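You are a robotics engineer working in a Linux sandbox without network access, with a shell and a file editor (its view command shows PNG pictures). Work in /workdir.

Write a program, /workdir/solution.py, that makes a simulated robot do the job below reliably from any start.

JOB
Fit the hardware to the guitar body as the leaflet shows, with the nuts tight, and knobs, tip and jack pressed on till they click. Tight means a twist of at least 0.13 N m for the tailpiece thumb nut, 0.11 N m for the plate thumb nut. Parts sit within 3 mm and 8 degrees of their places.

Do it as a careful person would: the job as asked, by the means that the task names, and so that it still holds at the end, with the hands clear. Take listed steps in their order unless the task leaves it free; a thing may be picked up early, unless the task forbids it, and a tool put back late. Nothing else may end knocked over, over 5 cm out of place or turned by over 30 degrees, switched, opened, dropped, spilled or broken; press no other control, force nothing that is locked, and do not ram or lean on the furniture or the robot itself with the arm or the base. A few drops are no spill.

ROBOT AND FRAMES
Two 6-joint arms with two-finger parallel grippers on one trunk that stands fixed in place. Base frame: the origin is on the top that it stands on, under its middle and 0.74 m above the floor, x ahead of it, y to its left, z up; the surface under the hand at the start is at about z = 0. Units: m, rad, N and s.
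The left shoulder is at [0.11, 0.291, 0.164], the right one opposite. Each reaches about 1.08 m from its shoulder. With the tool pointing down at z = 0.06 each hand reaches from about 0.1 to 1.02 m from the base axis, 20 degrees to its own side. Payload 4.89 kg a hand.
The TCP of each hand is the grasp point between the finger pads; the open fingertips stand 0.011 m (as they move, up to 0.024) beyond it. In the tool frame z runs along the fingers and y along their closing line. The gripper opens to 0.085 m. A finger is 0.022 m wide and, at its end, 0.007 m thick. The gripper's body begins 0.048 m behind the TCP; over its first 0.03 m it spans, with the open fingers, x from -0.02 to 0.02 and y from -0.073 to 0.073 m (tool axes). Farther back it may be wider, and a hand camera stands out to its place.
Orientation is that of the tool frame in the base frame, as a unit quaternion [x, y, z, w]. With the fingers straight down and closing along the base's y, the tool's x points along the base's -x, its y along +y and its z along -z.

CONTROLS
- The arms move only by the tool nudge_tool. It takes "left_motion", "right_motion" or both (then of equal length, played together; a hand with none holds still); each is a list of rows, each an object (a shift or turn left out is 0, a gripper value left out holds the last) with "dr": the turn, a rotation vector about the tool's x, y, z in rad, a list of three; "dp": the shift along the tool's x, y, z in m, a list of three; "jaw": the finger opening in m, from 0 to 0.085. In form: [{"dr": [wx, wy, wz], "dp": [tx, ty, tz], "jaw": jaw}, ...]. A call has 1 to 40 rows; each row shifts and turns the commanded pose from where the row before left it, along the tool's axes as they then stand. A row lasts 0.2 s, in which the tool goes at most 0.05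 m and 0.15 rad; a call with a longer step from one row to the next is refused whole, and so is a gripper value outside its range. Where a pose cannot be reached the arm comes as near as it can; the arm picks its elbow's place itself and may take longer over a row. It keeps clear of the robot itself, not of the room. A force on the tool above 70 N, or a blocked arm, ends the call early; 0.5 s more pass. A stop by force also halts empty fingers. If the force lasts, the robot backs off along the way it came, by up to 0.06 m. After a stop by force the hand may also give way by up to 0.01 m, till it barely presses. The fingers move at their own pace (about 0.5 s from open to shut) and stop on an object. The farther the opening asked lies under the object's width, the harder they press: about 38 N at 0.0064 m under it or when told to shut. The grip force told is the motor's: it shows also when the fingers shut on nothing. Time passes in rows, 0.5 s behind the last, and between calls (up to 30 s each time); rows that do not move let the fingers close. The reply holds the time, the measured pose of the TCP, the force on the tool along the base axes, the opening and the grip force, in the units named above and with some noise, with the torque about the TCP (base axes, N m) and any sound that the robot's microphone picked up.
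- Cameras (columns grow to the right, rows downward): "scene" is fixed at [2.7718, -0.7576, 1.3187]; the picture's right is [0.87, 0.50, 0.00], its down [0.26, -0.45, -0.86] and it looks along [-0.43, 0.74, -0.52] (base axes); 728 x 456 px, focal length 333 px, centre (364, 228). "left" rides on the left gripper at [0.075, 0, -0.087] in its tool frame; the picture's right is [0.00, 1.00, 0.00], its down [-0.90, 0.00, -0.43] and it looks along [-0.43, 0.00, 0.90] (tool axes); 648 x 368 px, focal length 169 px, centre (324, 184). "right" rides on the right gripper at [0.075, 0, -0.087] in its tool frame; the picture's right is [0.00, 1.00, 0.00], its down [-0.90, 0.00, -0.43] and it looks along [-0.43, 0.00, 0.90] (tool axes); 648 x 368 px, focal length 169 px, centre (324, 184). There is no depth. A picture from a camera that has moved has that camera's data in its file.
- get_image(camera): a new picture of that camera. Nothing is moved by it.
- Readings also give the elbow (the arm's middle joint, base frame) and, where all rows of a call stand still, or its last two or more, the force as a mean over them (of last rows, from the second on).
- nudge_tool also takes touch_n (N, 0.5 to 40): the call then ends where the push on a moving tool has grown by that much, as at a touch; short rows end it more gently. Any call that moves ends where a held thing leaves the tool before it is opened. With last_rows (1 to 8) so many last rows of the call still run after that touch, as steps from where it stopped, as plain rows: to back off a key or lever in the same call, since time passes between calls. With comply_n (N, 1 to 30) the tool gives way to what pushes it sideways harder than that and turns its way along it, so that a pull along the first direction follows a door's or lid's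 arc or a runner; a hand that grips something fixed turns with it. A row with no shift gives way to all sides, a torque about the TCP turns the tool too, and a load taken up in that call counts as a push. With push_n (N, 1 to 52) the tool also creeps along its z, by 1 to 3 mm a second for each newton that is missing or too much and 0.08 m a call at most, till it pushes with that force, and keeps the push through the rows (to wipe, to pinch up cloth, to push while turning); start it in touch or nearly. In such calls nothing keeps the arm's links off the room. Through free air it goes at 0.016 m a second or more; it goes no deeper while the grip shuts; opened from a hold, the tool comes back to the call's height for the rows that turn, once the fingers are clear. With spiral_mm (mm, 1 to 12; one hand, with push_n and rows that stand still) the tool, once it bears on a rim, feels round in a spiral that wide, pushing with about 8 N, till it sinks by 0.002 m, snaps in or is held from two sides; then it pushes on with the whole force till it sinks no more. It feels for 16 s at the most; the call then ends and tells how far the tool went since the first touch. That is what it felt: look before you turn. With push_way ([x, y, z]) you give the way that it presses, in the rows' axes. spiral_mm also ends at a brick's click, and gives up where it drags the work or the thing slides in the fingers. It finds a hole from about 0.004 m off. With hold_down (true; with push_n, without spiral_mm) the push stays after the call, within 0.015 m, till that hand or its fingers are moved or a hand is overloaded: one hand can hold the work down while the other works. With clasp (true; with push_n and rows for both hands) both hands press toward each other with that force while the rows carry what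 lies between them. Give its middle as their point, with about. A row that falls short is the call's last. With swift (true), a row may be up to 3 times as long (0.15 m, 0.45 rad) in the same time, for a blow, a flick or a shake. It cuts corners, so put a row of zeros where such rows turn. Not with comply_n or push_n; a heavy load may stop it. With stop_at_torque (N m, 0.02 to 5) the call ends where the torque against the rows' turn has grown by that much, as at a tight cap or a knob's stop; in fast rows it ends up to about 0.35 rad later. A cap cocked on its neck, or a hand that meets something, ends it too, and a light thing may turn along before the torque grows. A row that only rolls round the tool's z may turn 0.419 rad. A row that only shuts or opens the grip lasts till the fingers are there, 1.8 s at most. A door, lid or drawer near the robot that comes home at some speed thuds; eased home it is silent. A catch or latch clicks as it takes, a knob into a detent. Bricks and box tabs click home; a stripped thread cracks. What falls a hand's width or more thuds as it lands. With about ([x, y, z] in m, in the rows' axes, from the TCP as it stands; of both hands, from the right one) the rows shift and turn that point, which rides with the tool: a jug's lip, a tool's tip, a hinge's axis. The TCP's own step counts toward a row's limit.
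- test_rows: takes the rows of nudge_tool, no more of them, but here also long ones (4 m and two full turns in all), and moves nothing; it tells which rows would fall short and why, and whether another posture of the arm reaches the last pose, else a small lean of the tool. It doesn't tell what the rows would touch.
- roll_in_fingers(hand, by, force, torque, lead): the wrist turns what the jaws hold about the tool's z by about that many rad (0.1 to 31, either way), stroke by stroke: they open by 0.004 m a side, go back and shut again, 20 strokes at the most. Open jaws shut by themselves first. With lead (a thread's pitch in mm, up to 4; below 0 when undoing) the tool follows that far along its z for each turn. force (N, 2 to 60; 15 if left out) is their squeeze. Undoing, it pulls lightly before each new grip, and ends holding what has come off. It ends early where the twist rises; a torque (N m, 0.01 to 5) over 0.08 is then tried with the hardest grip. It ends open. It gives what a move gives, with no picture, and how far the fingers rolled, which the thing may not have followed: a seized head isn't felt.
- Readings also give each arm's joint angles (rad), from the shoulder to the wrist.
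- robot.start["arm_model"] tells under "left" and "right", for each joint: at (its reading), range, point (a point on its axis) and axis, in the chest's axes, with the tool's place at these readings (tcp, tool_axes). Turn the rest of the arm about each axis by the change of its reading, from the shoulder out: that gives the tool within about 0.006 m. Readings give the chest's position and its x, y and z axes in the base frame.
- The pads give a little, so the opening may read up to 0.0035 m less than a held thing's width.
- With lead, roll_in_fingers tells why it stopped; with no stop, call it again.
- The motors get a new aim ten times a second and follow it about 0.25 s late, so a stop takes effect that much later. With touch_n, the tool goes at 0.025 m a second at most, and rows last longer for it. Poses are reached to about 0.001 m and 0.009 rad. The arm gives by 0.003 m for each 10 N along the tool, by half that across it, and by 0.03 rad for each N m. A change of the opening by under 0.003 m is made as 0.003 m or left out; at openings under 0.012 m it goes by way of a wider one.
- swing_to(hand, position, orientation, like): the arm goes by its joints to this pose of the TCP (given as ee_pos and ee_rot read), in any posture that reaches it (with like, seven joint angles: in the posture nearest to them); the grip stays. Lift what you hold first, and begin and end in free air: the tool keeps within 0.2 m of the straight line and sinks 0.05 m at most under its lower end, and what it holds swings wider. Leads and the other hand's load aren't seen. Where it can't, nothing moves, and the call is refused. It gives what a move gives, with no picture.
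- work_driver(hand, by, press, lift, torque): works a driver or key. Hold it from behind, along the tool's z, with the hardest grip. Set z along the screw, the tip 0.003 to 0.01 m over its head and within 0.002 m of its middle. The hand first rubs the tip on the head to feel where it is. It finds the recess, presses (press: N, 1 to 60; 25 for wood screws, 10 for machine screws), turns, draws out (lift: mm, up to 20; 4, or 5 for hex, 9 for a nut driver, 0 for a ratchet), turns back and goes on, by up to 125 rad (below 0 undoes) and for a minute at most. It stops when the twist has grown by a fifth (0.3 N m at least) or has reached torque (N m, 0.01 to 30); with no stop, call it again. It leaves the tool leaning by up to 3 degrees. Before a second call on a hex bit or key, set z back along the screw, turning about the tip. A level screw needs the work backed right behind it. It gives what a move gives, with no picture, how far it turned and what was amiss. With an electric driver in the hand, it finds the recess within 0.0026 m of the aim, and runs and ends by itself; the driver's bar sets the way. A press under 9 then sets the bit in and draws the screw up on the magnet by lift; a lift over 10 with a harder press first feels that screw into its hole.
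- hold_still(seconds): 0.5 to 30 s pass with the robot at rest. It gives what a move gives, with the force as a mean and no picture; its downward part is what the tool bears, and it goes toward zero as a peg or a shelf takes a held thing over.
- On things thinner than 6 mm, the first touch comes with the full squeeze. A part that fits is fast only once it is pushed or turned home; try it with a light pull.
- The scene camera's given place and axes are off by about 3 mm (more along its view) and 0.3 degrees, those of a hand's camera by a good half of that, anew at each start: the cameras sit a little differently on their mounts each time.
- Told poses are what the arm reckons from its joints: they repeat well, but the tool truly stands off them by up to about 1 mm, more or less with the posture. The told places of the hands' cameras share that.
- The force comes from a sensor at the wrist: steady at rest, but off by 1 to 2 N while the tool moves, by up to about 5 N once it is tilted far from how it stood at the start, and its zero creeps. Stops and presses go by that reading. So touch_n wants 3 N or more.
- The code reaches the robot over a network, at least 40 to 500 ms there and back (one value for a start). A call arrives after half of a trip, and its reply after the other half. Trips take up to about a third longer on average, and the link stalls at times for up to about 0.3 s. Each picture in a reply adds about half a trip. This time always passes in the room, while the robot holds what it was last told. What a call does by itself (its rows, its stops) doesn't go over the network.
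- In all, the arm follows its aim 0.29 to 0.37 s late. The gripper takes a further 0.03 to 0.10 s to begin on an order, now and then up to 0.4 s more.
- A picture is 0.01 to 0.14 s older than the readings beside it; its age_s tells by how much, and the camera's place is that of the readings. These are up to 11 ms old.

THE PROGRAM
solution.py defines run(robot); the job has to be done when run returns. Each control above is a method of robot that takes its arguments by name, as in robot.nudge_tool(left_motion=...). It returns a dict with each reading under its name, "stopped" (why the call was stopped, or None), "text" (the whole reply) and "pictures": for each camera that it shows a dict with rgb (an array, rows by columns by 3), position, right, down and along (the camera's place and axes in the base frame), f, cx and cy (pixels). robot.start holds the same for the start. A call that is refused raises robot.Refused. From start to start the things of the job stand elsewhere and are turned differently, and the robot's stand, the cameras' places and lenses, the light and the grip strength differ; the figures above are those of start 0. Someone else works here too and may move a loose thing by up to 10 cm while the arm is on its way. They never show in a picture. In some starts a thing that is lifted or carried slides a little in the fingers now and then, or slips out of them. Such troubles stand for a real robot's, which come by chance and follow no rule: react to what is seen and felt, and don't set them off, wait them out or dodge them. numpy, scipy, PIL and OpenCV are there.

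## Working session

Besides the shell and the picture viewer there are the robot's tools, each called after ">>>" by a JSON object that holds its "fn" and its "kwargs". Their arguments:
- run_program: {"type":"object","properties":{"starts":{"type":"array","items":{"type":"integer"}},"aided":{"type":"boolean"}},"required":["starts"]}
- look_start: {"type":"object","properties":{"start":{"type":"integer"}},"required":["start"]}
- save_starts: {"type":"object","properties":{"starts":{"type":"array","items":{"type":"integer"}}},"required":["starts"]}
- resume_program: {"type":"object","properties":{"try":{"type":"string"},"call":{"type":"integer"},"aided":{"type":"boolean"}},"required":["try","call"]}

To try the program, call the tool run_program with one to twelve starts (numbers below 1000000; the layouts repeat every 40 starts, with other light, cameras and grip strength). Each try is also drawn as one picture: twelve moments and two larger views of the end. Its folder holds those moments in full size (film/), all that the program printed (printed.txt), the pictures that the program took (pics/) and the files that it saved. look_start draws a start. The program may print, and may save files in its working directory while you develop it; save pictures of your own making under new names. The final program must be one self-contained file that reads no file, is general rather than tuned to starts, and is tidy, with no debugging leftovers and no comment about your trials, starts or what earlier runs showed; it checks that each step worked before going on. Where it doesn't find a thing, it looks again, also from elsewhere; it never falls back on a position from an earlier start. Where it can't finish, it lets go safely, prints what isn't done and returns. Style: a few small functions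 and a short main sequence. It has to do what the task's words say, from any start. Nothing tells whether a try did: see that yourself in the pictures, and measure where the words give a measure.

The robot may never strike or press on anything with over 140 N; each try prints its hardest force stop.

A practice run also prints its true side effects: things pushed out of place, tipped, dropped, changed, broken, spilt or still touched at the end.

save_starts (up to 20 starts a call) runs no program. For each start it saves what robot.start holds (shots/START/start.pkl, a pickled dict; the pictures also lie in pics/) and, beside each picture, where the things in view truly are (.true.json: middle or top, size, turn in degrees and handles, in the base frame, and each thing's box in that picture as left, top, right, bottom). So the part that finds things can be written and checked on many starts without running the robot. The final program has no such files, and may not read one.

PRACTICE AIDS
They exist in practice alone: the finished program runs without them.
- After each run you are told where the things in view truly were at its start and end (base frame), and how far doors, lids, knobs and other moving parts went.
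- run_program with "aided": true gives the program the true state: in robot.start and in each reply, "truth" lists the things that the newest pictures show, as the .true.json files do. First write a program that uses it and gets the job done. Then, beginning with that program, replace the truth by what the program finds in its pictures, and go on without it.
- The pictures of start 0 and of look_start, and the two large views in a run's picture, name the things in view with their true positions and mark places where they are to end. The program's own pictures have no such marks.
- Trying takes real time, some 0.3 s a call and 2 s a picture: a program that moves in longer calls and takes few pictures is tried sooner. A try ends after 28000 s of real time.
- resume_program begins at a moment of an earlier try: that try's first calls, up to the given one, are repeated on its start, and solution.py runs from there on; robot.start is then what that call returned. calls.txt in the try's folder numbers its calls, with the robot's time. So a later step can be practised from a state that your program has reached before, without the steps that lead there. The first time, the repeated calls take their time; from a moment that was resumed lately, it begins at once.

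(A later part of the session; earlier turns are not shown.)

View /workdir/pics/m.png

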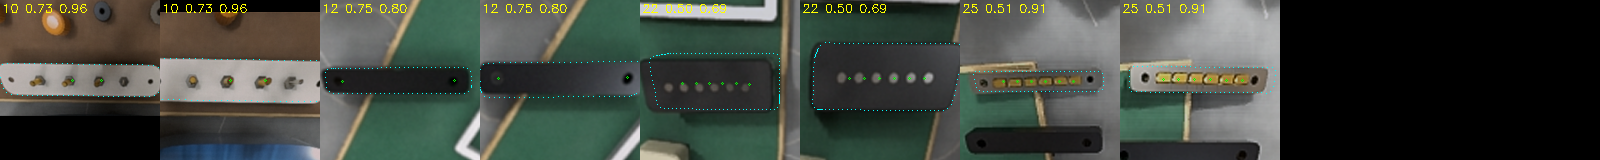

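```bash
cd /workdir && wc -l src/*.py dev/*.py && ls runs | tail -20
```

```text
   268 src/a_core.py
   141 src/b_arm.py
   102 src/c_body.py
   150 src/d_parts.py
   145 src/e_bench.py
   114 src/f_find.py
   245 src/g_fit.py
    81 dev/aid.py
    73 dev/bundle.py
    19 dev/bundle2.py
    25 dev/data.py
    26 dev/e1.py
    22 dev/e2.py
    39 dev/e3.py
    31 dev/e4.py
    22 dev/ev.py
     5 dev/fake.py
    14 dev/mont.py
    14 dev/mosaic.py
    28 dev/outline.py
    51 dev/outline2.py
     9 dev/p1.py
     7 dev/p2.py
    21 dev/p3.py
     9 dev/show.py
    37 dev/studs.py
    11 dev/summ.py
    17 dev/t1.py
     7 dev/t2.py
    13 dev/t3.py
    11 dev/t4.py
    14 dev/t5.py
    17 dev/t6.py
    25 dev/t7.py
    74 dev/tail.py
  1887 total
025_start0
026_start0
027_start10
027_start12
027_start14
027_start17
027_start19
027_start22
027_start25
027_start30
027_start36
027_start38
027_start39
027_start5
028_start0
028_start1
028_start10
028_start25
028_start33
028_start5
```

```bash
cd /workdir && cat src/a_core.py src/b_arm.py
```

```text
"""Fits the hardware to the guitar body, in the order of the leaflet."""
from itertools import product

import cv2
import numpy as np
from numpy.lib.stride_tricks import sliding_window_view
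from scipy.interpolate import CubicSpline
from scipy.spatial.transform import Rotation

MM = 0.001
X, Y, Z = np.eye(3)
DOWN = np.diag([-1.0, 1.0, -1.0])


class Trouble(Exception):
    """A step did not work."""


# ---------------------------------------------------------------- geometry

def rot(vector):
    return Rotation.from_rotvec(vector).as_matrix()


def rotvec(matrix):
    return Rotation.from_matrix(matrix).as_rotvec()


def wrap(angle):
    return (angle + np.pi) % (2 * np.pi) - np.pi


def unit(vectors):
    return vectors / np.linalg.norm(vectors, axis=-1, keepdims=True)


def twist_and_lean(matrix):
    """Splits a rotation into a turn about the vertical and the lean that follows it."""
    quat = Rotation.from_matrix(matrix).as_quat()
    twist = wrap(2 * np.arctan2(quat[2], quat[3]))
    return twist, rotvec(matrix @ rot(-twist * Z))


class Pose:
    def __init__(self, p=(0, 0, 0), R=np.eye(3)):
        self.p, self.R = np.array(p, float), np.array(R, float)

    def __matmul__(self, other):
        if isinstance(other, Pose):
            return Pose(self @ other.p, self.R @ other.R)
        return np.asarray(other) @ self.R.T + self.p

    def __add__(self, shift):
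        return Pose(self.p + shift, self.R)

    def inv(self):
        return Pose(-self.p @ self.R, self.R.T)

    def at_height(self, z):
        return Pose([*self.p[:2], z], self.R)

    @property
    def yaw(self):
        return np.arctan2(self.R[1, 0], self.R[0, 0])


def level(p, yaw=0.0):
    return Pose(p, rot(yaw * Z))


def pointing_down(p, yaw=0.0):
    """A tool pose; the fingers close across the direction yaw, and the camera is behind."""
    return Pose(p, rot(yaw * Z) @ DOWN)


class Outline:
    """Edge points and the ways along the edge; the outside is on the right hand, seen from above."""

    def __init__(self, points, ways):
        self.points, self.ways = np.reshape(points, (-1, 3)), np.reshape(ways, (-1, 3))

    def __add__(self, other):
        return Outline(np.vstack([self.points, other.points]), np.vstack([self.ways, other.ways]))

    def __neg__(self):
        return Outline(self.points, -self.ways)

    def moved(self, pose):
        return Outline(pose @ self.points, self.ways @ pose.R.T)

    def cast(self, eye):
        """The outline as an eye sees it on the plane z = 0."""
        here, ahead = (eye + (p - eye) * eye[2] / (eye[2] - p[:, 2:]) for p in (self.points, self.points + MM * self.ways))
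        return Outline(here, unit(ahead - here + 1e-12))

    def inside(self):
        return self.points - 2.5 * MM * np.cross(self.ways, Z)


def mm(*values):
    return np.array(values) * MM


def along(corners, spacing):
    """Evenly spaced points on the lines from corner to corner."""
    steps = np.diff(corners, axis=0)
    ends = np.cumsum([0, *np.linalg.norm(steps, axis=1)])
    count = max(2, round(ends[-1] / spacing))
    lengths = (np.arange(count) + 0.5) * ends[-1] / count
    line = np.searchsorted(ends, lengths) - 1
    return Outline(corners[line] + (lengths - ends[line])[:, None] * unit(steps[line]), unit(steps[line]))


def rounded(length, width, radius, z=0, x=0, y=0):
    """The corners of a rounded rectangle, or of a circle, from measures in mm."""
    angles = (np.arange(32) + 0.5) * np.pi / 16
    arc = np.column_stack([np.cos(angles), np.sin(angles), np.zeros(32)])
    return (radius * arc + np.sign(arc) * [length / 2 - radius, width / 2 - radius, 0] + [x, y, z]) * MM


def around(corners, spacing):
    return along(np.vstack([corners, corners[:1]]), spacing)


def silhouette(pieces, eye, spacing):
    """The outline that convex pieces show to an eye."""
    ahead = unit(np.vstack(pieces).mean(axis=0) - eye)
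    across = unit(np.cross(ahead, np.eye(3)[abs(ahead).argmin()]))

    def flat(points):
        local = (points - eye) @ np.column_stack([across, np.cross(across, ahead), ahead])
        return (local[:, :2] / local[:, 2:]).astype(np.float32)

    hulls = [piece[cv2.convexHull(flat(piece), returnPoints=False).ravel()] for piece in pieces]
    outlines = []
    for hull in hulls:
        edge = around(hull, spacing)
        shown = np.ones(len(edge.points), bool)
        for other in (flat(other) for other in hulls if other is not hull):
            way, to = unit(np.roll(other, -1, axis=0) - other), flat(edge.points)[:, None] - other
            shown &= (way[:, 0] * to[..., 1] - way[:, 1] * to[..., 0]).min(axis=1) < 0.3 * MM / np.linalg.norm(eye)
        outlines.append(Outline(edge.points[shown], edge.ways[shown]))
    return sum(outlines[1:], outlines[0])


# ---------------------------------------------------------------- pictures

CLEAR_ROWS = 196    # the fingers show below this row of a hand camera


class View:
    """A picture of a hand camera, corrected for the camera's mount and colour cast.

    colours holds, as logarithms, the brightness against the bench top, the redness and the yellowness.
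    """

    def __init__(self, picture, mount, balance, zero=0.0):
        self.rgb = picture['rgb'][:CLEAR_ROWS] * np.float32(balance)
        logs = cv2.GaussianBlur(np.log((self.rgb + 10) / 138), (0, 0), 0.5)
        self.colours = logs @ np.float32([[1 / 3, 1, 0], [1 / 3, -1, 1], [1 / 3, 0, -1]])
        axes = np.column_stack([picture['right'], picture['down'], picture['along']])
        self.camera = Pose(picture['position'] - zero * Z, rot(rotvec(axes))) @ mount
        self.f, self.centre = picture['f'], np.array([picture['cx'], picture['cy']]) - 0.5

    def pixels(self, points, camera=None):
        local = (camera or self.camera).inv() @ points
        return self.centre + self.f * local[..., :2] / np.maximum(local[..., 2:], MM)

    def shows(self, point, margin=0):
        return np.all(abs(self.pixels(point) - [self.centre[0], CLEAR_ROWS / 2]) < [self.centre[0] - margin, CLEAR_ROWS / 2 - margin])

    def plan(self, image, points):
        """The image's values at an array of points."""
        pixels = self.pixels(points)
        return read(image, pixels if pixels.ndim == 3 else pixels[None]).reshape(*pixels.shape[:-1], -1)


def read(image, pixels):
    """The image's values at a 2-D array of pixels; NaN outside of it."""
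    values = cv2.remap(image, pixels.astype(np.float32), None, cv2.INTER_LINEAR, borderValue=[np.nan] * 4)
    return values.reshape(*pixels.shape[:2], -1)


def blueness(view):
    return view.rgb[..., 2] - view.rgb[..., 0]


def brightness(view):
    return 60 * np.log(view.rgb.mean(axis=2) + 10)


def grid(centre, half_x, half_y, cell):
    xs, ys = (np.arange(-round(h / cell), round(h / cell) + 1) * cell for h in (half_x, half_y))
    return np.stack(np.meshgrid(xs, ys, [0.0], indexing='ij'), -1)[:, :, 0] + centre


def edge_field(image, contrast):
    """Edges as complex numbers of size up to 1. The angle is the way in which a grey image falls, or twice the
    direction across an edge in a colour image."""
    down, right = np.gradient(image, axis=(0, 1))
    slope = np.nan_to_num(down + 1j * right).astype(np.complex64)
    power = (abs(slope) ** 2).sum(axis=2) + contrast ** 2
    return -slope[..., 0] / np.sqrt(power) if image.shape[2] == 1 else (slope ** 2).sum(axis=2) / power


def stamp(field, points, cell, margin):
    """For each point, the field's values at that offset from each cell that lies within the field's margin."""
    offsets = np.clip(np.round(points[:, :2] / cell).astype(int), -margin, margin) + margin
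    return sliding_window_view(field, np.subtract(field.shape, 2 * margin))[offsets[:, 0], offsets[:, 1]]


def outward(outline):
    return (outline.ways[:, 1] - 1j * outline.ways[:, 0]).astype(np.complex64)


def find_edges(view, image, outline, camera, reach, contrast):
    """Where, within reach pixels of each point, the image falls most steeply outwards (changes most, if in colour)."""
    at = view.pixels(outline.points, camera)
    way = unit(view.pixels(outline.points + MM * outline.ways, camera) - at + 1e-9) @ [[0, 1], [-1, 0]]
    steps = np.arange(-reach - 1, reach + 1.01, 0.25)
    profile = read(image, at[:, None] + steps[:, None] * way[:, None])
    fall = profile[:, :-8] - profile[:, 8:]
    fall = np.nan_to_num(fall[..., 0] if fall.shape[2] == 1 else np.linalg.norm(fall, axis=2))
    peak = fall.argmax(axis=1)
    top = fall.max(axis=1)
    weight = np.maximum(fall - 0.6 * top[:, None], 0) * (abs(np.arange(fall.shape[1]) - peak[:, None]) <= 5)
    offset = weight @ steps[4:-4] / (weight.sum(axis=1) + 1e-9)
    seen = np.isfinite(profile).all(axis=(1, 2))
    found = seen & (top > contrast) & (peak > 0) & (peak < fall.shape[1] - 1)
    return seen.sum(), outline.points[found], (at + offset[:, None] * way)[found], way[found]


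def match(views, channel, shape, pose, play, reaches, contrast, mount_play=(0,) * 6):
    """Moves a pose (and the camera's mount) till a shape lies on the edges in the views.

    shape gives the outline for an eye's place in its frame; play tells how far each of x, y, z and the turns
    about its own axes may be off. Returns the pose, the share of the outline that was met, and the change to the mount.
    """
    play = np.concatenate([play, mount_play])
    free = play > 0
    images = [cv2.GaussianBlur(channel(view), (0, 0), 0.6) for view in views]

    def unpack(values):
        change = np.zeros(12)
        change[free] = values * play[free]
        return Pose(pose.p + change[:3], pose.R @ rot(change[3:6])), Pose(change[6:9], rot(change[9:]))

    def misses(values):
        placed, mount = unpack(values)
        return np.concatenate([((view.pixels(placed @ point, view.camera @ mount) - pixel) * way).sum(axis=1)
                               for view, (point, pixel, way) in zip(views, edges)])

    values = np.zeros(free.sum())
    for reach in reaches:
        (placed, mount), edges, seen = unpack(values), [], 0
        for view, image in zip(views, images):
            outline = shape(placed.inv() @ view.camera.p).moved(placed)
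            count, points, pixels, ways = find_edges(view, image, outline, view.camera @ mount, reach, contrast)
            edges.append((placed.inv() @ points, pixels, ways))
            seen += count
        miss = misses(values)
        slopes = np.column_stack([misses(values + 0.01 * e) - miss for e in np.eye(len(values))]) / 0.01
        for _ in range(5):
            weighted = slopes.T / (1 + (miss / (0.2 * reach)) ** 2) / 0.4 ** 2
            values = values - np.linalg.solve(weighted @ slopes + np.eye(len(values)), weighted @ miss + values)
            miss = misses(values)
    placed, mount = unpack(values)
    return placed, (abs(miss) < 0.7).sum() / max(seen, 8), mount


# ---------------------------------------------------------------- arms

UPPER_ARM, FOREARM, SHOULDER_Z, SIDE_STEP, WRIST, HAND = 0.425, 0.392, 0.164, 0.134, 0.1, 0.242
CAMERA = np.array([0.075, 0, -0.087])
OPEN = 0.085


def finger_tips(opening):
    """How far the fingertips stand beyond the TCP."""
    return np.interp(opening, [0, 0.02, 0.035, 0.05, 0.06, 0.085], [0.024, 0.0242, 0.0233, 0.021, 0.0189, 0.011])


class Arm:
    def __init__(self, robot, side):
        self.robot, self.side = robot, side
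        self.inward = -1 if side == 'left' else 1
        self.base = np.array([*robot.start['arm_model'][side]['point'][0][:2], SHOULDER_Z])
        self.mount, self.balance, self.zero = Pose(), np.ones(3), 0.0
        self.take(robot.start)

    def take(self, reply, aim=None):
        """Notes the readings. The arm lands a little off its aim, so the aim is reckoned as a running mean."""
        def value(name):
            return np.array(reply[f'{self.side}_{name}'])
        self.pose = Pose(value('ee_pos') - self.zero * Z, Rotation.from_quat(value('ee_rot')).as_matrix())
        self.opening, self.joints = value('width'), value('joint angles')
        self.holding = value('grip_force') > 8 and self.opening > 8 * MM
        self.stopped, self.text = reply['stopped'], reply['text']
        way = np.linalg.norm(aim.p - self.aim.p) if aim else 0
        self.arrived = aim and not self.stopped and np.linalg.norm(self.pose.p - aim.p) < 2.5 * MM + 0.015 * way
        self.trust = 1 - 1 / (1.05 + self.trust + (way / 0.06) ** 2) if self.arrived else 1
        aim = aim or self.pose
        self.aim = Pose(aim.p + self.trust * (self.pose.p - aim.p), rot(self.trust * rotvec(self.pose.R @ aim.R.T)) @ aim.R)

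    def nudge(self, rows, aim=None, **options):
        self.take(self.robot.nudge_tool(**{f'{self.side}_motion': rows}, **options), aim)

    def look(self):
        return View(self.robot.get_image(camera=self.side)['pictures'][self.side], self.mount, self.balance, self.zero)

    def bearing(self, pose):
        """The direction in which the arm stretches out to a pose."""
        x, y = (pose @ (-HAND * Z) - self.base)[:2]
        return np.arctan2(y, x) - self.inward * np.arcsin(min(SIDE_STEP / np.hypot(x, y), 1))

    def wrist_link(self, pose):
        """The direction of the link that carries the hand."""
        return unit(np.cross(pose.R[:, 2], rot(self.bearing(pose) * Z) @ Y))

    def wrist_turn(self, pose):
        x, y, _ = -self.wrist_link(pose) @ pose.R
        return np.arctan2(y, x)

    def balls(self, pose):
        """Centres and radii of balls that cover arm and hand at a pose; None if it is out of reach."""
        ahead = rot(self.bearing(pose) * Z) @ X
        aside = self.inward * np.cross(Z, ahead)
        head = pose @ (-HAND * Z)
        wrist = head - WRIST * self.wrist_link(pose) - SIDE_STEP * aside
        span = np.linalg.norm(wrist - self.base)
        if not 0.15 < span < UPPER_ARM + FOREARM - 0.015 or abs(self.wrist_turn(pose)) > 2.9:
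            return None
        rise = (np.arctan2((wrist - self.base)[2], (wrist - self.base) @ ahead)
                + np.arccos((span ** 2 + UPPER_ARM ** 2 - FOREARM ** 2) / (2 * span * UPPER_ARM)))
        elbow = self.base + UPPER_ARM * (np.cos(rise) * ahead + np.sin(rise) * Z)
        links = [(self.base, self.base + 0.158 * aside, 0.06), (self.base + SIDE_STEP * aside, elbow + SIDE_STEP * aside, 0.054), (elbow, wrist, 0.045),
                 (wrist, wrist + SIDE_STEP * aside, 0.045), (head, pose @ (-0.11 * Z), 0.045),
                 (pose @ [0, -0.055, -0.065], pose @ [0, 0.055, -0.065], 0.022),
                 (pose @ (CAMERA - 0.02 * Y - 0.01 * Z), pose @ (CAMERA + 0.02 * Y - 0.01 * Z), 0.025)]
        return (np.vstack([np.linspace(a, b, 20) for a, b, _ in links]), np.repeat([r for _, _, r in links], 20))

    def path(self, start, goal, step):
        """Poses on the straight way to a goal; the wrist turns the way round that its stops allow."""
        (twist, lean), (end_twist, end_lean) = twist_and_lean(start.R @ DOWN), twist_and_lean(goal.R @ DOWN)
        spin = self.wrist_turn(goal) - self.wrist_turn(start) + wrap(self.bearing(goal) - self.bearing(start))
        spin += wrap(end_twist - twist - spin)
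        count = int(max(np.linalg.norm(goal.p - start.p) / step, (abs(spin) + np.linalg.norm(end_lean - lean)) / 0.14))
        return [Pose(start.p + t * (goal.p - start.p), rot(lean + t * (end_lean - lean)) @ rot((twist + t * spin) * Z) @ DOWN)
                for t in np.linspace(0, 1, count + 2)[1:]]

    def follow(self, goals, jaw=None, step=0.045, **options):
        poses = [self.aim]
        for goal in goals:
            poses += self.path(poses[-1], goal, step)
        rows = [{'dp': (a.inv() @ b.p).tolist(), 'dr': rotvec(a.R.T @ b.R).tolist()} for a, b in zip(poses, poses[1:])]
        if jaw is not None:
            rows[0]['jaw'] = float(min(jaw, OPEN))
        for first in range(0, len(rows), 40):
            self.nudge(rows[first:first + 40], poses[:first + 41][-1], **options)
            if self.stopped:
                break

    def go(self, *goals, **options):
        self.follow(goals, **options)
        if not self.arrived and not self.stopped:
            self.follow(goals[-1:], **options)
        if not self.arrived:
            raise Trouble(f'the {self.side} arm did not get there ({self.stopped or "out of reach"})')

    def settle(self, goal):
        """Bobs up and down till the tool stands squarely over a goal."""
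        self.go(goal, step=0.015)
        for slack in (0.25, 0.25, 0.25, 0.3, 0.3, 0.35, 0.35, 0.4):
            if np.linalg.norm((self.pose.p - goal.p)[:2]) < slack * MM:
                break
            self.go(goal + 4 * MM * Z, goal)

    def touch(self, goal, beyond, way=-Z, force=5):
        """Goes straight on along a way, till a little beyond a goal or till something is felt. Returns how far short
        of the goal it ended."""
        self.follow([self.aim + ((goal.p - self.aim.p) @ way + beyond) * way], step=1.5 * MM, touch_n=force)
        return (goal.p - self.pose.p) @ way

    def push(self, force, rows, **options):
        """Presses along the tool, and says whether a snap was heard."""
        self.nudge([{}] * rows, push_n=force, **options)
        return 'snap' in self.text.partition('heard')[2]

    def rise(self, height=0.04):
        """Straight up in one row, which also takes back what is left of a push."""
        self.nudge([{'dp': (height * self.pose.R[2]).tolist()}])

    def jaw(self, opening):
        self.nudge([{'jaw': float(np.clip(opening, 0, OPEN))}], self.aim)

    def elbow_up(self):
        """Swings an arm that stands bent over backwards into the usual posture."""
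        if abs(wrap(self.inward * self.joints[0] - self.bearing(self.pose))) < 0.3:
            return
        self.go(pointing_down(self.base + [0.026, -0.22 * self.inward, 0.26]))
        for ahead, out, up in ((0.36, 0, 0.26), (0.3, 0, 0.3), (0.25, -0.05, 0.3), (0.36, 0.05, 0.3), (0.36, 0.2, 0.24)):
            goal = pointing_down(self.base + [ahead, -out * self.inward, up])
            like = [self.inward * self.bearing(goal), -0.3, 0, 1.7, 1.4, np.pi / 2, -self.inward * self.wrist_turn(goal)]
            try:
                return self.take(self.robot.swing_to(hand=self.side, position=goal.p.tolist(), like=like,
                                                     orientation=Rotation.from_matrix(goal.R).as_quat().tolist()))
            except self.robot.Refused:
                continue
        raise Trouble(f'the {self.side} arm could not be unfolded')
```

```bash
cd /workdir && cat src/c_body.py src/d_parts.py
```

```text
# ---------------------------------------------------------------- the guitar body and the leaflet

# Body frame: on the top face in the middle of the bridge pickup's cavity, x towards the tail.
BODY_TOP = 0.0435
BODY_RIM = np.array([
    (-191.8, -32.7), (-201.6, -48.0), (-230.0, -82.7), (-251.4, -107.9), (-250.9, -120.6), (-238.7, -130.7),
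    (-217.5, -134.1), (-169.5, -129.4), (-128.3, -122.0), (-104.7, -121.9), (-75.0, -124.9), (-17.5, -141.1),
    (16.5, -152.7), (50.8, -164.1), (77.9, -166.0), (110.8, -162.3), (144.5, -149.5), (167.3, -129.9),
    (176.8, -118.2), (185.6, -105.8), (194.4, -86.7), (200.4, -63.2), (202.3, -42.2), (202.5, -12.2),
    (202.8, 20.8), (196.5, 83.3), (171.9, 127.8), (137.4, 156.2), (111.5, 163.6), (69.6, 164.5), (43.3, 158.5),
    (1.6, 141.8), (-20.7, 126.6), (-43.3, 119.3), (-64.3, 119.2), (-82.0, 122.1), (-107.6, 130.8),
    (-137.0, 126.8), (-149.8, 114.3), (-153.2, 90.6), (-154.7, 72.6), (-155.5, 57.7), (-158.5, 36.7)]) * MM


def body_outline():
    """The edges of the blue top face that no part ever covers."""
    lengths = np.cumsum([0, *np.linalg.norm(np.diff(BODY_RIM, axis=0), axis=1)])
    curve = CubicSpline(lengths, np.column_stack([BODY_RIM, np.zeros(len(BODY_RIM))]))
    stations = np.arange(0, lengths[-1], 10 * MM)
    neck_pocket = mm((-153, 27.9, 0), (-124.3, 27.9, 0), (-124.3, -27.9, 0), (-178, -27.9, 0))
    return Outline(curve(stations), unit(curve(stations, 1))) + along(neck_pocket, 7 * MM)


BODY_OUTLINE = body_outline()
CAVITIES = {'cream pickup': -around(rounded(36.1, 87, 0.1, x=-86), 6 * MM),
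            'black pickup': -around(rounded(36.1, 87, 0.1), 6 * MM),
            'control plate': -around(rounded(115.5, 24.5, 0.1, x=76.1, y=96.9), 6 * MM),
            'barrel jack': -around(rounded(13.6, 13.6, 6.8, x=151.1, y=-75.2), 3.5 * MM)}
SLIDE = (0.02, 0.02, 0, 0, 0, 0.1)      # the play of a thing that lies flat at a known height


def spot_body(view, outline):
    """The body's pose from a picture that shows most of it, or None."""
    cell, margin = 4 * MM, 70
    places = grid([0.58, 0.25, BODY_TOP], 0.2 + margin * cell, 0.3 + margin * cell, cell)
    field = edge_field(view.plan(cv2.GaussianBlur(blueness(view), (0, 0), 1.5), places), 4)
    best, pose = -np.inf, None
    for yaw in np.radians(np.arange(0, 360, 3)):
        turned = outline.moved(level(np.zeros(3), yaw))
        scores = np.tensordot(outward(turned).conj(), stamp(field, turned.points, cell, margin), 1).real
        if scores.max() > best:
            best, pose = scores.max(), level(places[margin:-margin, margin:-margin].reshape(-1, 3)[scores.argmax()], yaw)
    pose, share, _ = match([view], blueness, lambda eye: outline, pose, SLIDE, (5, 3, 2), 10)
    return pose if share > 0.5 else None


def white_balance(view):
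    """The gains that make the bench top, the greyest thing in a view from high up, mid grey."""
    samples = view.plan(view.rgb, grid([0.55, view.camera.p[1], 0], 0.22, 0.5, 0.01)).reshape(-1, 3) + 1
    samples = samples[np.isfinite(samples[:, 0])]
    grey = np.ones(3)
    for _ in range(3):
        tint = np.log(samples / grey).std(axis=1)
        grey = np.median(samples[tint <= np.percentile(tint, 35)], axis=0)
    return 128 / grey


# Leaflet frame: on the bench under the middle of the top edge, x towards the reader.
LEAFLET_LEAN, LEAFLET_HALF, LEAFLET_LENGTH = np.radians(29.5), 0.213, 0.303
LEAFLET_FACE = Pose([0, 0, 0.264], rot((np.pi / 2 - LEAFLET_LEAN) * Y))     # x down the sheet, z out of it
LEAFLET_PROP = Pose([0.036, 0, 0.2], rot(np.radians(112) * Y))


def spot_leaflet(view):
    """The leaflet's pose, or None: a bright top edge over a dark title, on a sheet full of print."""
    light = brightness(view)
    ink = np.minimum(cv2.morphologyEx(light, cv2.MORPH_BLACKHAT, np.ones((9, 9))) / 30, 1)
    glint = np.minimum(cv2.morphologyEx(light, cv2.MORPH_TOPHAT, np.ones((5, 5))) / 15, 1)
    ink, glint = cv2.GaussianBlur(ink, (0, 0), 1.5), cv2.GaussianBlur(glint, (0, 0), 0.8)
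    across, title = np.linspace(-0.2, 0.2, 21), np.linspace(-0.195, 0.158, 21)
    cues = [(glint, 0, across, 1), (ink, 0, across, -1), (ink, -0.01, across, -1), (ink, 0.016, title, 1),
            (ink, 0.026, title, 1), (ink, 0.02, [-0.195, -0.185, 0.148, 0.158], 0.5),
            (ink, 0.02, [-0.212, -0.209, 0.172, 0.18, 0.19, 0.2], -0.7),
            (glint, 0, [-0.208, -0.2, 0.2, 0.208], 0.3), (glint, 0, [-0.23, -0.222, 0.222, 0.23], -0.3)]

    def score(places, yaw):
        total = 0
        for image, down, sideways, weight in cues:
            points = level(np.zeros(3), yaw) @ LEAFLET_FACE @ np.array([[down, y, 0] for y in sideways])
            total += weight * np.nan_to_num(view.plan(image, places.reshape(-1, 1, 3) + points)).mean(axis=(1, 2))
        return total

    pose = level([0.22, 0.17, 0])
    for places, yaws in ((grid(0, 0.15, 0.33, 4 * MM)[:, ::2], np.arange(-24, 25, 1.5)),
                         (grid(0, 0.012, 0.08, 1.5 * MM)[:, ::2], np.arange(-2.5, 2.6, 0.5))):
        places, yaws = places + pose.p, pose.yaw + np.radians(yaws)
        scores = np.array([score(places, yaw) for yaw in yaws])
        turn, place = np.unravel_index(scores.argmax(), scores.shape)
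        pose = level(places.reshape(-1, 3)[place], yaws[turn])
    return pose if scores.max() > 0.9 else None


def gap_to_leaflet(balls, leaflet):
    """The least gap between some balls and the sheet or the prop behind it."""
    centres, radii = balls
    gaps = []
    for face, length, half in ((LEAFLET_FACE, LEAFLET_LENGTH, LEAFLET_HALF), (LEAFLET_PROP, 0.215, 0.115)):
        local = (leaflet @ face).inv() @ centres
        gaps.append(np.linalg.norm(local - np.clip(local, [0, -half, -4 * MM], [length, half, 0]), axis=1) - radii)
    return np.min(gaps)


# ---------------------------------------------------------------- the parts

BOARD_TOP = 0.009


def slab(length, width, radius, low, high, x=0, y=0):
    return np.vstack([rounded(length, width, radius, z, x, y) for z in (low, high)])


def drum(diameter, low, high, bevel=0):
    return np.vstack([slab(diameter, diameter, diameter / 2, low, high - bevel),
                      rounded(diameter - 2 * bevel, diameter - 2 * bevel, diameter / 2 - bevel, high)])


class Part:
    """A kind of part. Its frame lies in its middle, with x along it and z up as it is fitted.

    pieces are convex; depth is how far the fingers reach down its sides; colour and spread are in the units of
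    View.colours; marks are places (x, z) on its top or bottom that differ from the rest of it by about tint, and so
    tell which way round it lies; gains tell what brightness, redness and yellowness count for in its edges.
    """

    def __init__(self, name, pieces, depth, colour, spread, marks, tint=(-0.3, 0, 0), gains=(100, 170, 170)):
        self.name, self.pieces, self.depth = name, pieces, depth * MM
        self.colour, self.spread, self.tint, self.gains = np.float32([colour, spread, tint, gains])
        self.marks = np.insert(mm(*marks), 1, 0, axis=1)
        self.size = np.ptp(np.vstack(pieces), axis=0)
        self.top = np.vstack(pieces)[:, 2].max()
        self.round = self.size[0] < 0.03
        self.cell = max(self.size[0] / 40, 1.25 * MM)

    def under(self, turn):
        """How far its lowest point lies under its middle."""
        return -(np.vstack(self.pieces) @ turn[2]).min()

    def rests(self):
        """The ways in which it can lie, each with the turns about the vertical that look different."""
        yaws = np.arange(0, np.pi, 3.6 * self.cell / self.size.max())
        if self.round:
            return [(np.eye(3), [0]), (rot(np.pi * X), [0]), (rot((1.31 if self is JACK else np.pi / 2) * Y), [*yaws, *yaws + np.pi])]
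        return [(rot(lean * X), yaws) for lean in (0, np.pi / 2, np.pi)]

    def edges(self, turn, eye):
        """The edges that show best: the rim of the face that is up, but the silhouette of what is black or curved."""
        if self.colour[0] > -0.9 and (abs(turn[2, 2]) > 0.7 or not self.round):
            eye = 0.25 * np.round(turn[2])
        return silhouette(self.pieces, eye, 1.3 * self.cell)

    def likeness(self, seen):
        return np.float32(np.nan_to_num(1 / (1 + (((seen - self.colour) / self.spread) ** 4).sum(axis=-1))))


PICKUP, POLES = [slab(86, 35, 5, -14, 14)], [(x, 14) for x in np.linspace(-23, 23, 6)]
FRAME = ([slab(101, 7, 1, 3.9, 4, y=y) for y in (-21.5, 21.5)] + [slab(7, 50, 1, 3.9, 4, x=x) for x in (-47, 47)]
         + [slab(3, 3, 1, -4, 4, x=47)])
STEEL = (-0.25, 0.05, 0.06), (0.9, 0.16, 0.22)
CREAM_PICKUP = Part('cream pickup', PICKUP, 10, (0.3, 0.06, 0.11), (0.5, 0.12, 0.13), POLES, (-0.15, 0, 0))
BLACK_PICKUP = Part('black pickup', PICKUP, 10, (-1.1, 0, 0), (0.8, 0.15, 0.15), POLES, (0.15, 0, 0))
RING = Part('pickup ring', FRAME, 6.5, (0.45, 0.02, -0.01), (0.5, 0.1, 0.1), [(0, 4)])
COLLAR = Part('bridge collar', [drum(15, -4, 4, 0.7)], 6.5, (-0.2, 0.23, 0.7), (0.9, 0.14, 0.35), [(0, 4)])
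TAILPIECE = Part('tailpiece', [slab(106, 18, 5, -6.5, 6.5)], 11, (-1.25, -0.02, -0.02), (0.75, 0.15, 0.15), [(-41, 6.5), (41, 6.5)])
BRIDGE = Part('guitar bridge', [slab(92, 14, 3, -7, 4), slab(60, 7, 0.5, 4, 7)], 12, (-0.35, 0.08, 0.3), (0.9, 0.17, 0.45),
              [(x, 5.5) for x in np.linspace(-25, 25, 6)], (0, 0, 0.3))
TAIL_NUT = Part('tailpiece thumb nut', [drum(18.6, -5.5, 5.5, 1.3)], 7, *STEEL, [(0, 5.5)])
JACK = Part('barrel jack', [drum(20.7, 2, 10.5, 0.6), drum(13, -10, 2)], 8, *STEEL, [(0, 10.5)])
PLATE = Part('control plate', [slab(174, 34, 11, -4, -1.3), slab(112, 22, 8, -15, -4)], 5.7, (0.3, 0.03, 0), (0.5, 0.1, 0.12),
             [(23, 0.1), (-9, 0.1)])
PLATE_NUT = Part('plate thumb nut', [drum(16, -5, 5, 1.3)], 6.5, (-1.4, 0.02, -0.02), (0.85, 0.2, 0.2), [(0, 5)])
TIP = Part('switch tip', [drum(11.5, -8.2, 8.2, 2.5)], 12, (-0.7, 1.05, -0.02), (0.8, 0.5, 0.22), [(0, -8.2)])
KNOB = Part('guitar knob', [drum(20, -8.5, 8.5, 2.4)], 12, (-0.3, 0.46, 0.9), (0.7, 0.2, 0.45), [(0, -8.5)], gains=(130, 60, 60))


def mosaic(part, views, places):
    """The edges and the part's colour at some places, summed over the views, and their weight: steep views count most."""
    edges, like, total = 0, 0, 0
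    for view in views:
        plan = view.plan(view.colours, places)
        weight = np.float32(unit(view.camera.p - places)[..., 2] ** 6 * np.isfinite(plan[..., 0]))
        edges, like, total = edges + weight * edge_field(plan * part.gains, 3), like + weight * part.likeness(plan), total + weight
    return edges, like, total


def rate(outline, yaw, edges, like, cell, margin):
    """For each cell, how well edges run along each of the four sides of an outline, and how right the colour inside is."""
    sides = np.round((np.angle(outward(outline)) - yaw) / (np.pi / 2)) % 4 == np.arange(4)[:, None]
    weights = np.complex64(sides / np.maximum(sides.sum(axis=1, keepdims=True), 1) * outward(outline).conj() ** 2)
    return np.vstack([np.tensordot(weights, stamp(edges, outline.points, cell, margin), 1).real,
                      stamp(like, outline.inside()[::2], cell, margin).mean(axis=0, keepdims=True)])


def spot(part, views, centre, half, floors):
    """Scores and rough poses of what looks like the part round a centre, the best first.

    In a small field each view is held against the outline that it would show, in a wide one all against that from above.
    """
    groups = [([view], view.camera.p) for view in views] if max(half) < 0.04 else [(views, None)]
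    cell, margin = part.cell, int(0.65 * np.linalg.norm(part.size) / part.cell)
    found = []
    for (rest, yaws), floor in product(part.rests(), floors):
        middle = np.array([*centre[:2], floor + part.under(rest)])
        rim = (part.edges(rest, 0.25 * rest[2]).points @ rest[2]).mean() * Z
        places = grid(middle + rim, *np.add(half, margin * cell), cell)
        layers = [mosaic(part, group, places) for group, _ in groups]
        total, scores = 0.05 + sum(layer[2] for layer in layers), []
        for yaw in yaws:
            turn, rates = rot(yaw * Z) @ rest, 0
            for (edges, like, _), (_, eye) in zip(layers, groups):
                eye = 0.25 * Z if eye is None else eye - middle
                outline = part.edges(turn, eye @ turn).moved(Pose(-rim, turn)).cast(eye - rim)
                rates = rates + rate(outline, yaw, edges / total, like / total, cell, margin)
            scores.append(np.prod(np.maximum(rates[:4], 0.03), axis=0) ** 0.25 * rates[4])
        best, turn = np.max(scores, axis=0), np.argmax(scores, axis=0)
        found += [(best[i, j], Pose(places[i + margin, j + margin] - rim, rot(yaws[turn[i, j]] * Z) @ rest))
                  for i, j in np.argwhere((best > 0.1) & (best == cv2.dilate(best, np.ones((11, 11)))))]
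    return sorted(found, key=lambda entry: -entry[0])


def fit(part, views, pose, tilted=False):
    """Refines a rough pose, on the level or tilted. Returns a score, made of edges, colour and marks, and the pose."""
    def shape(eye):
        return part.edges(pose.R, eye)

    turns = np.multiply([0.1 if part.round else 3 * part.size[1], 0.1, 0.1 * (not part.round)], tilted or np.round(abs(pose.R[2])))
    fitted, share, _ = match(views, lambda view: view.colours * part.gains, shape, pose, (0.003, 0.003, 0.002 * tilted, *turns),
                             (3, 2, 2, 1.5) if part.round else (4, 3, 3, 2, 2, 1.5), 6)
    like, marked = [], []
    for view in views:
        eye = fitted.inv() @ view.camera.p
        inside = view.plan(view.colours, shape(eye).moved(fitted).inside())
        like += [*part.likeness(inside[np.isfinite(inside[:, 0])])]
        if unit(eye)[2] * np.sign(part.marks[0, 2]) > (-0.3 if part is BRIDGE else 0.3):
            marked += [*(view.plan(view.colours, fitted @ part.marks) - np.nanmedian(inside, axis=0)) @ part.tint]
    marked = np.maximum(np.nanmean(marked) / (part.tint @ part.tint), 0) if np.isfinite(marked).any() else 0.5
    fitted.why = share, np.mean(like), marked
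    return share * np.mean(like) * (0.5 + marked / (1 + marked)), fitted


def recognise(part, views, centre, floors):
    """The best score and pose that a part has near a centre, in views from close by."""
    found = spot(part, views, centre, [0.015 if part.round else 0.025] * 2, floors)
    rough = [pose for up in (1, 0, -1) for pose in [pose for _, pose in found if round(pose.R[2, 2]) == up][:3]]
    rough += [Pose(pose.p, rot(np.pi * Z) @ pose.R) for pose in rough if part is PLATE or round(pose.R[2, 2]) == 0]
    results = [(0, None)] + [fit(part, views, pose) for pose in rough]
    for score, pose in (fit(part, views, pose, tilted=True) for pose in rough if not part.round or round(pose.R[2, 2]) == 0):
        foot = pose.p[2] - part.under(pose.R)
        results.append((0.9 * score / (1 + ((foot - np.clip(foot, min(floors), max(floors))) / 0.005) ** 2), pose))
    recognise.all = results[1:]
    return max(results, key=lambda result: result[0])
```

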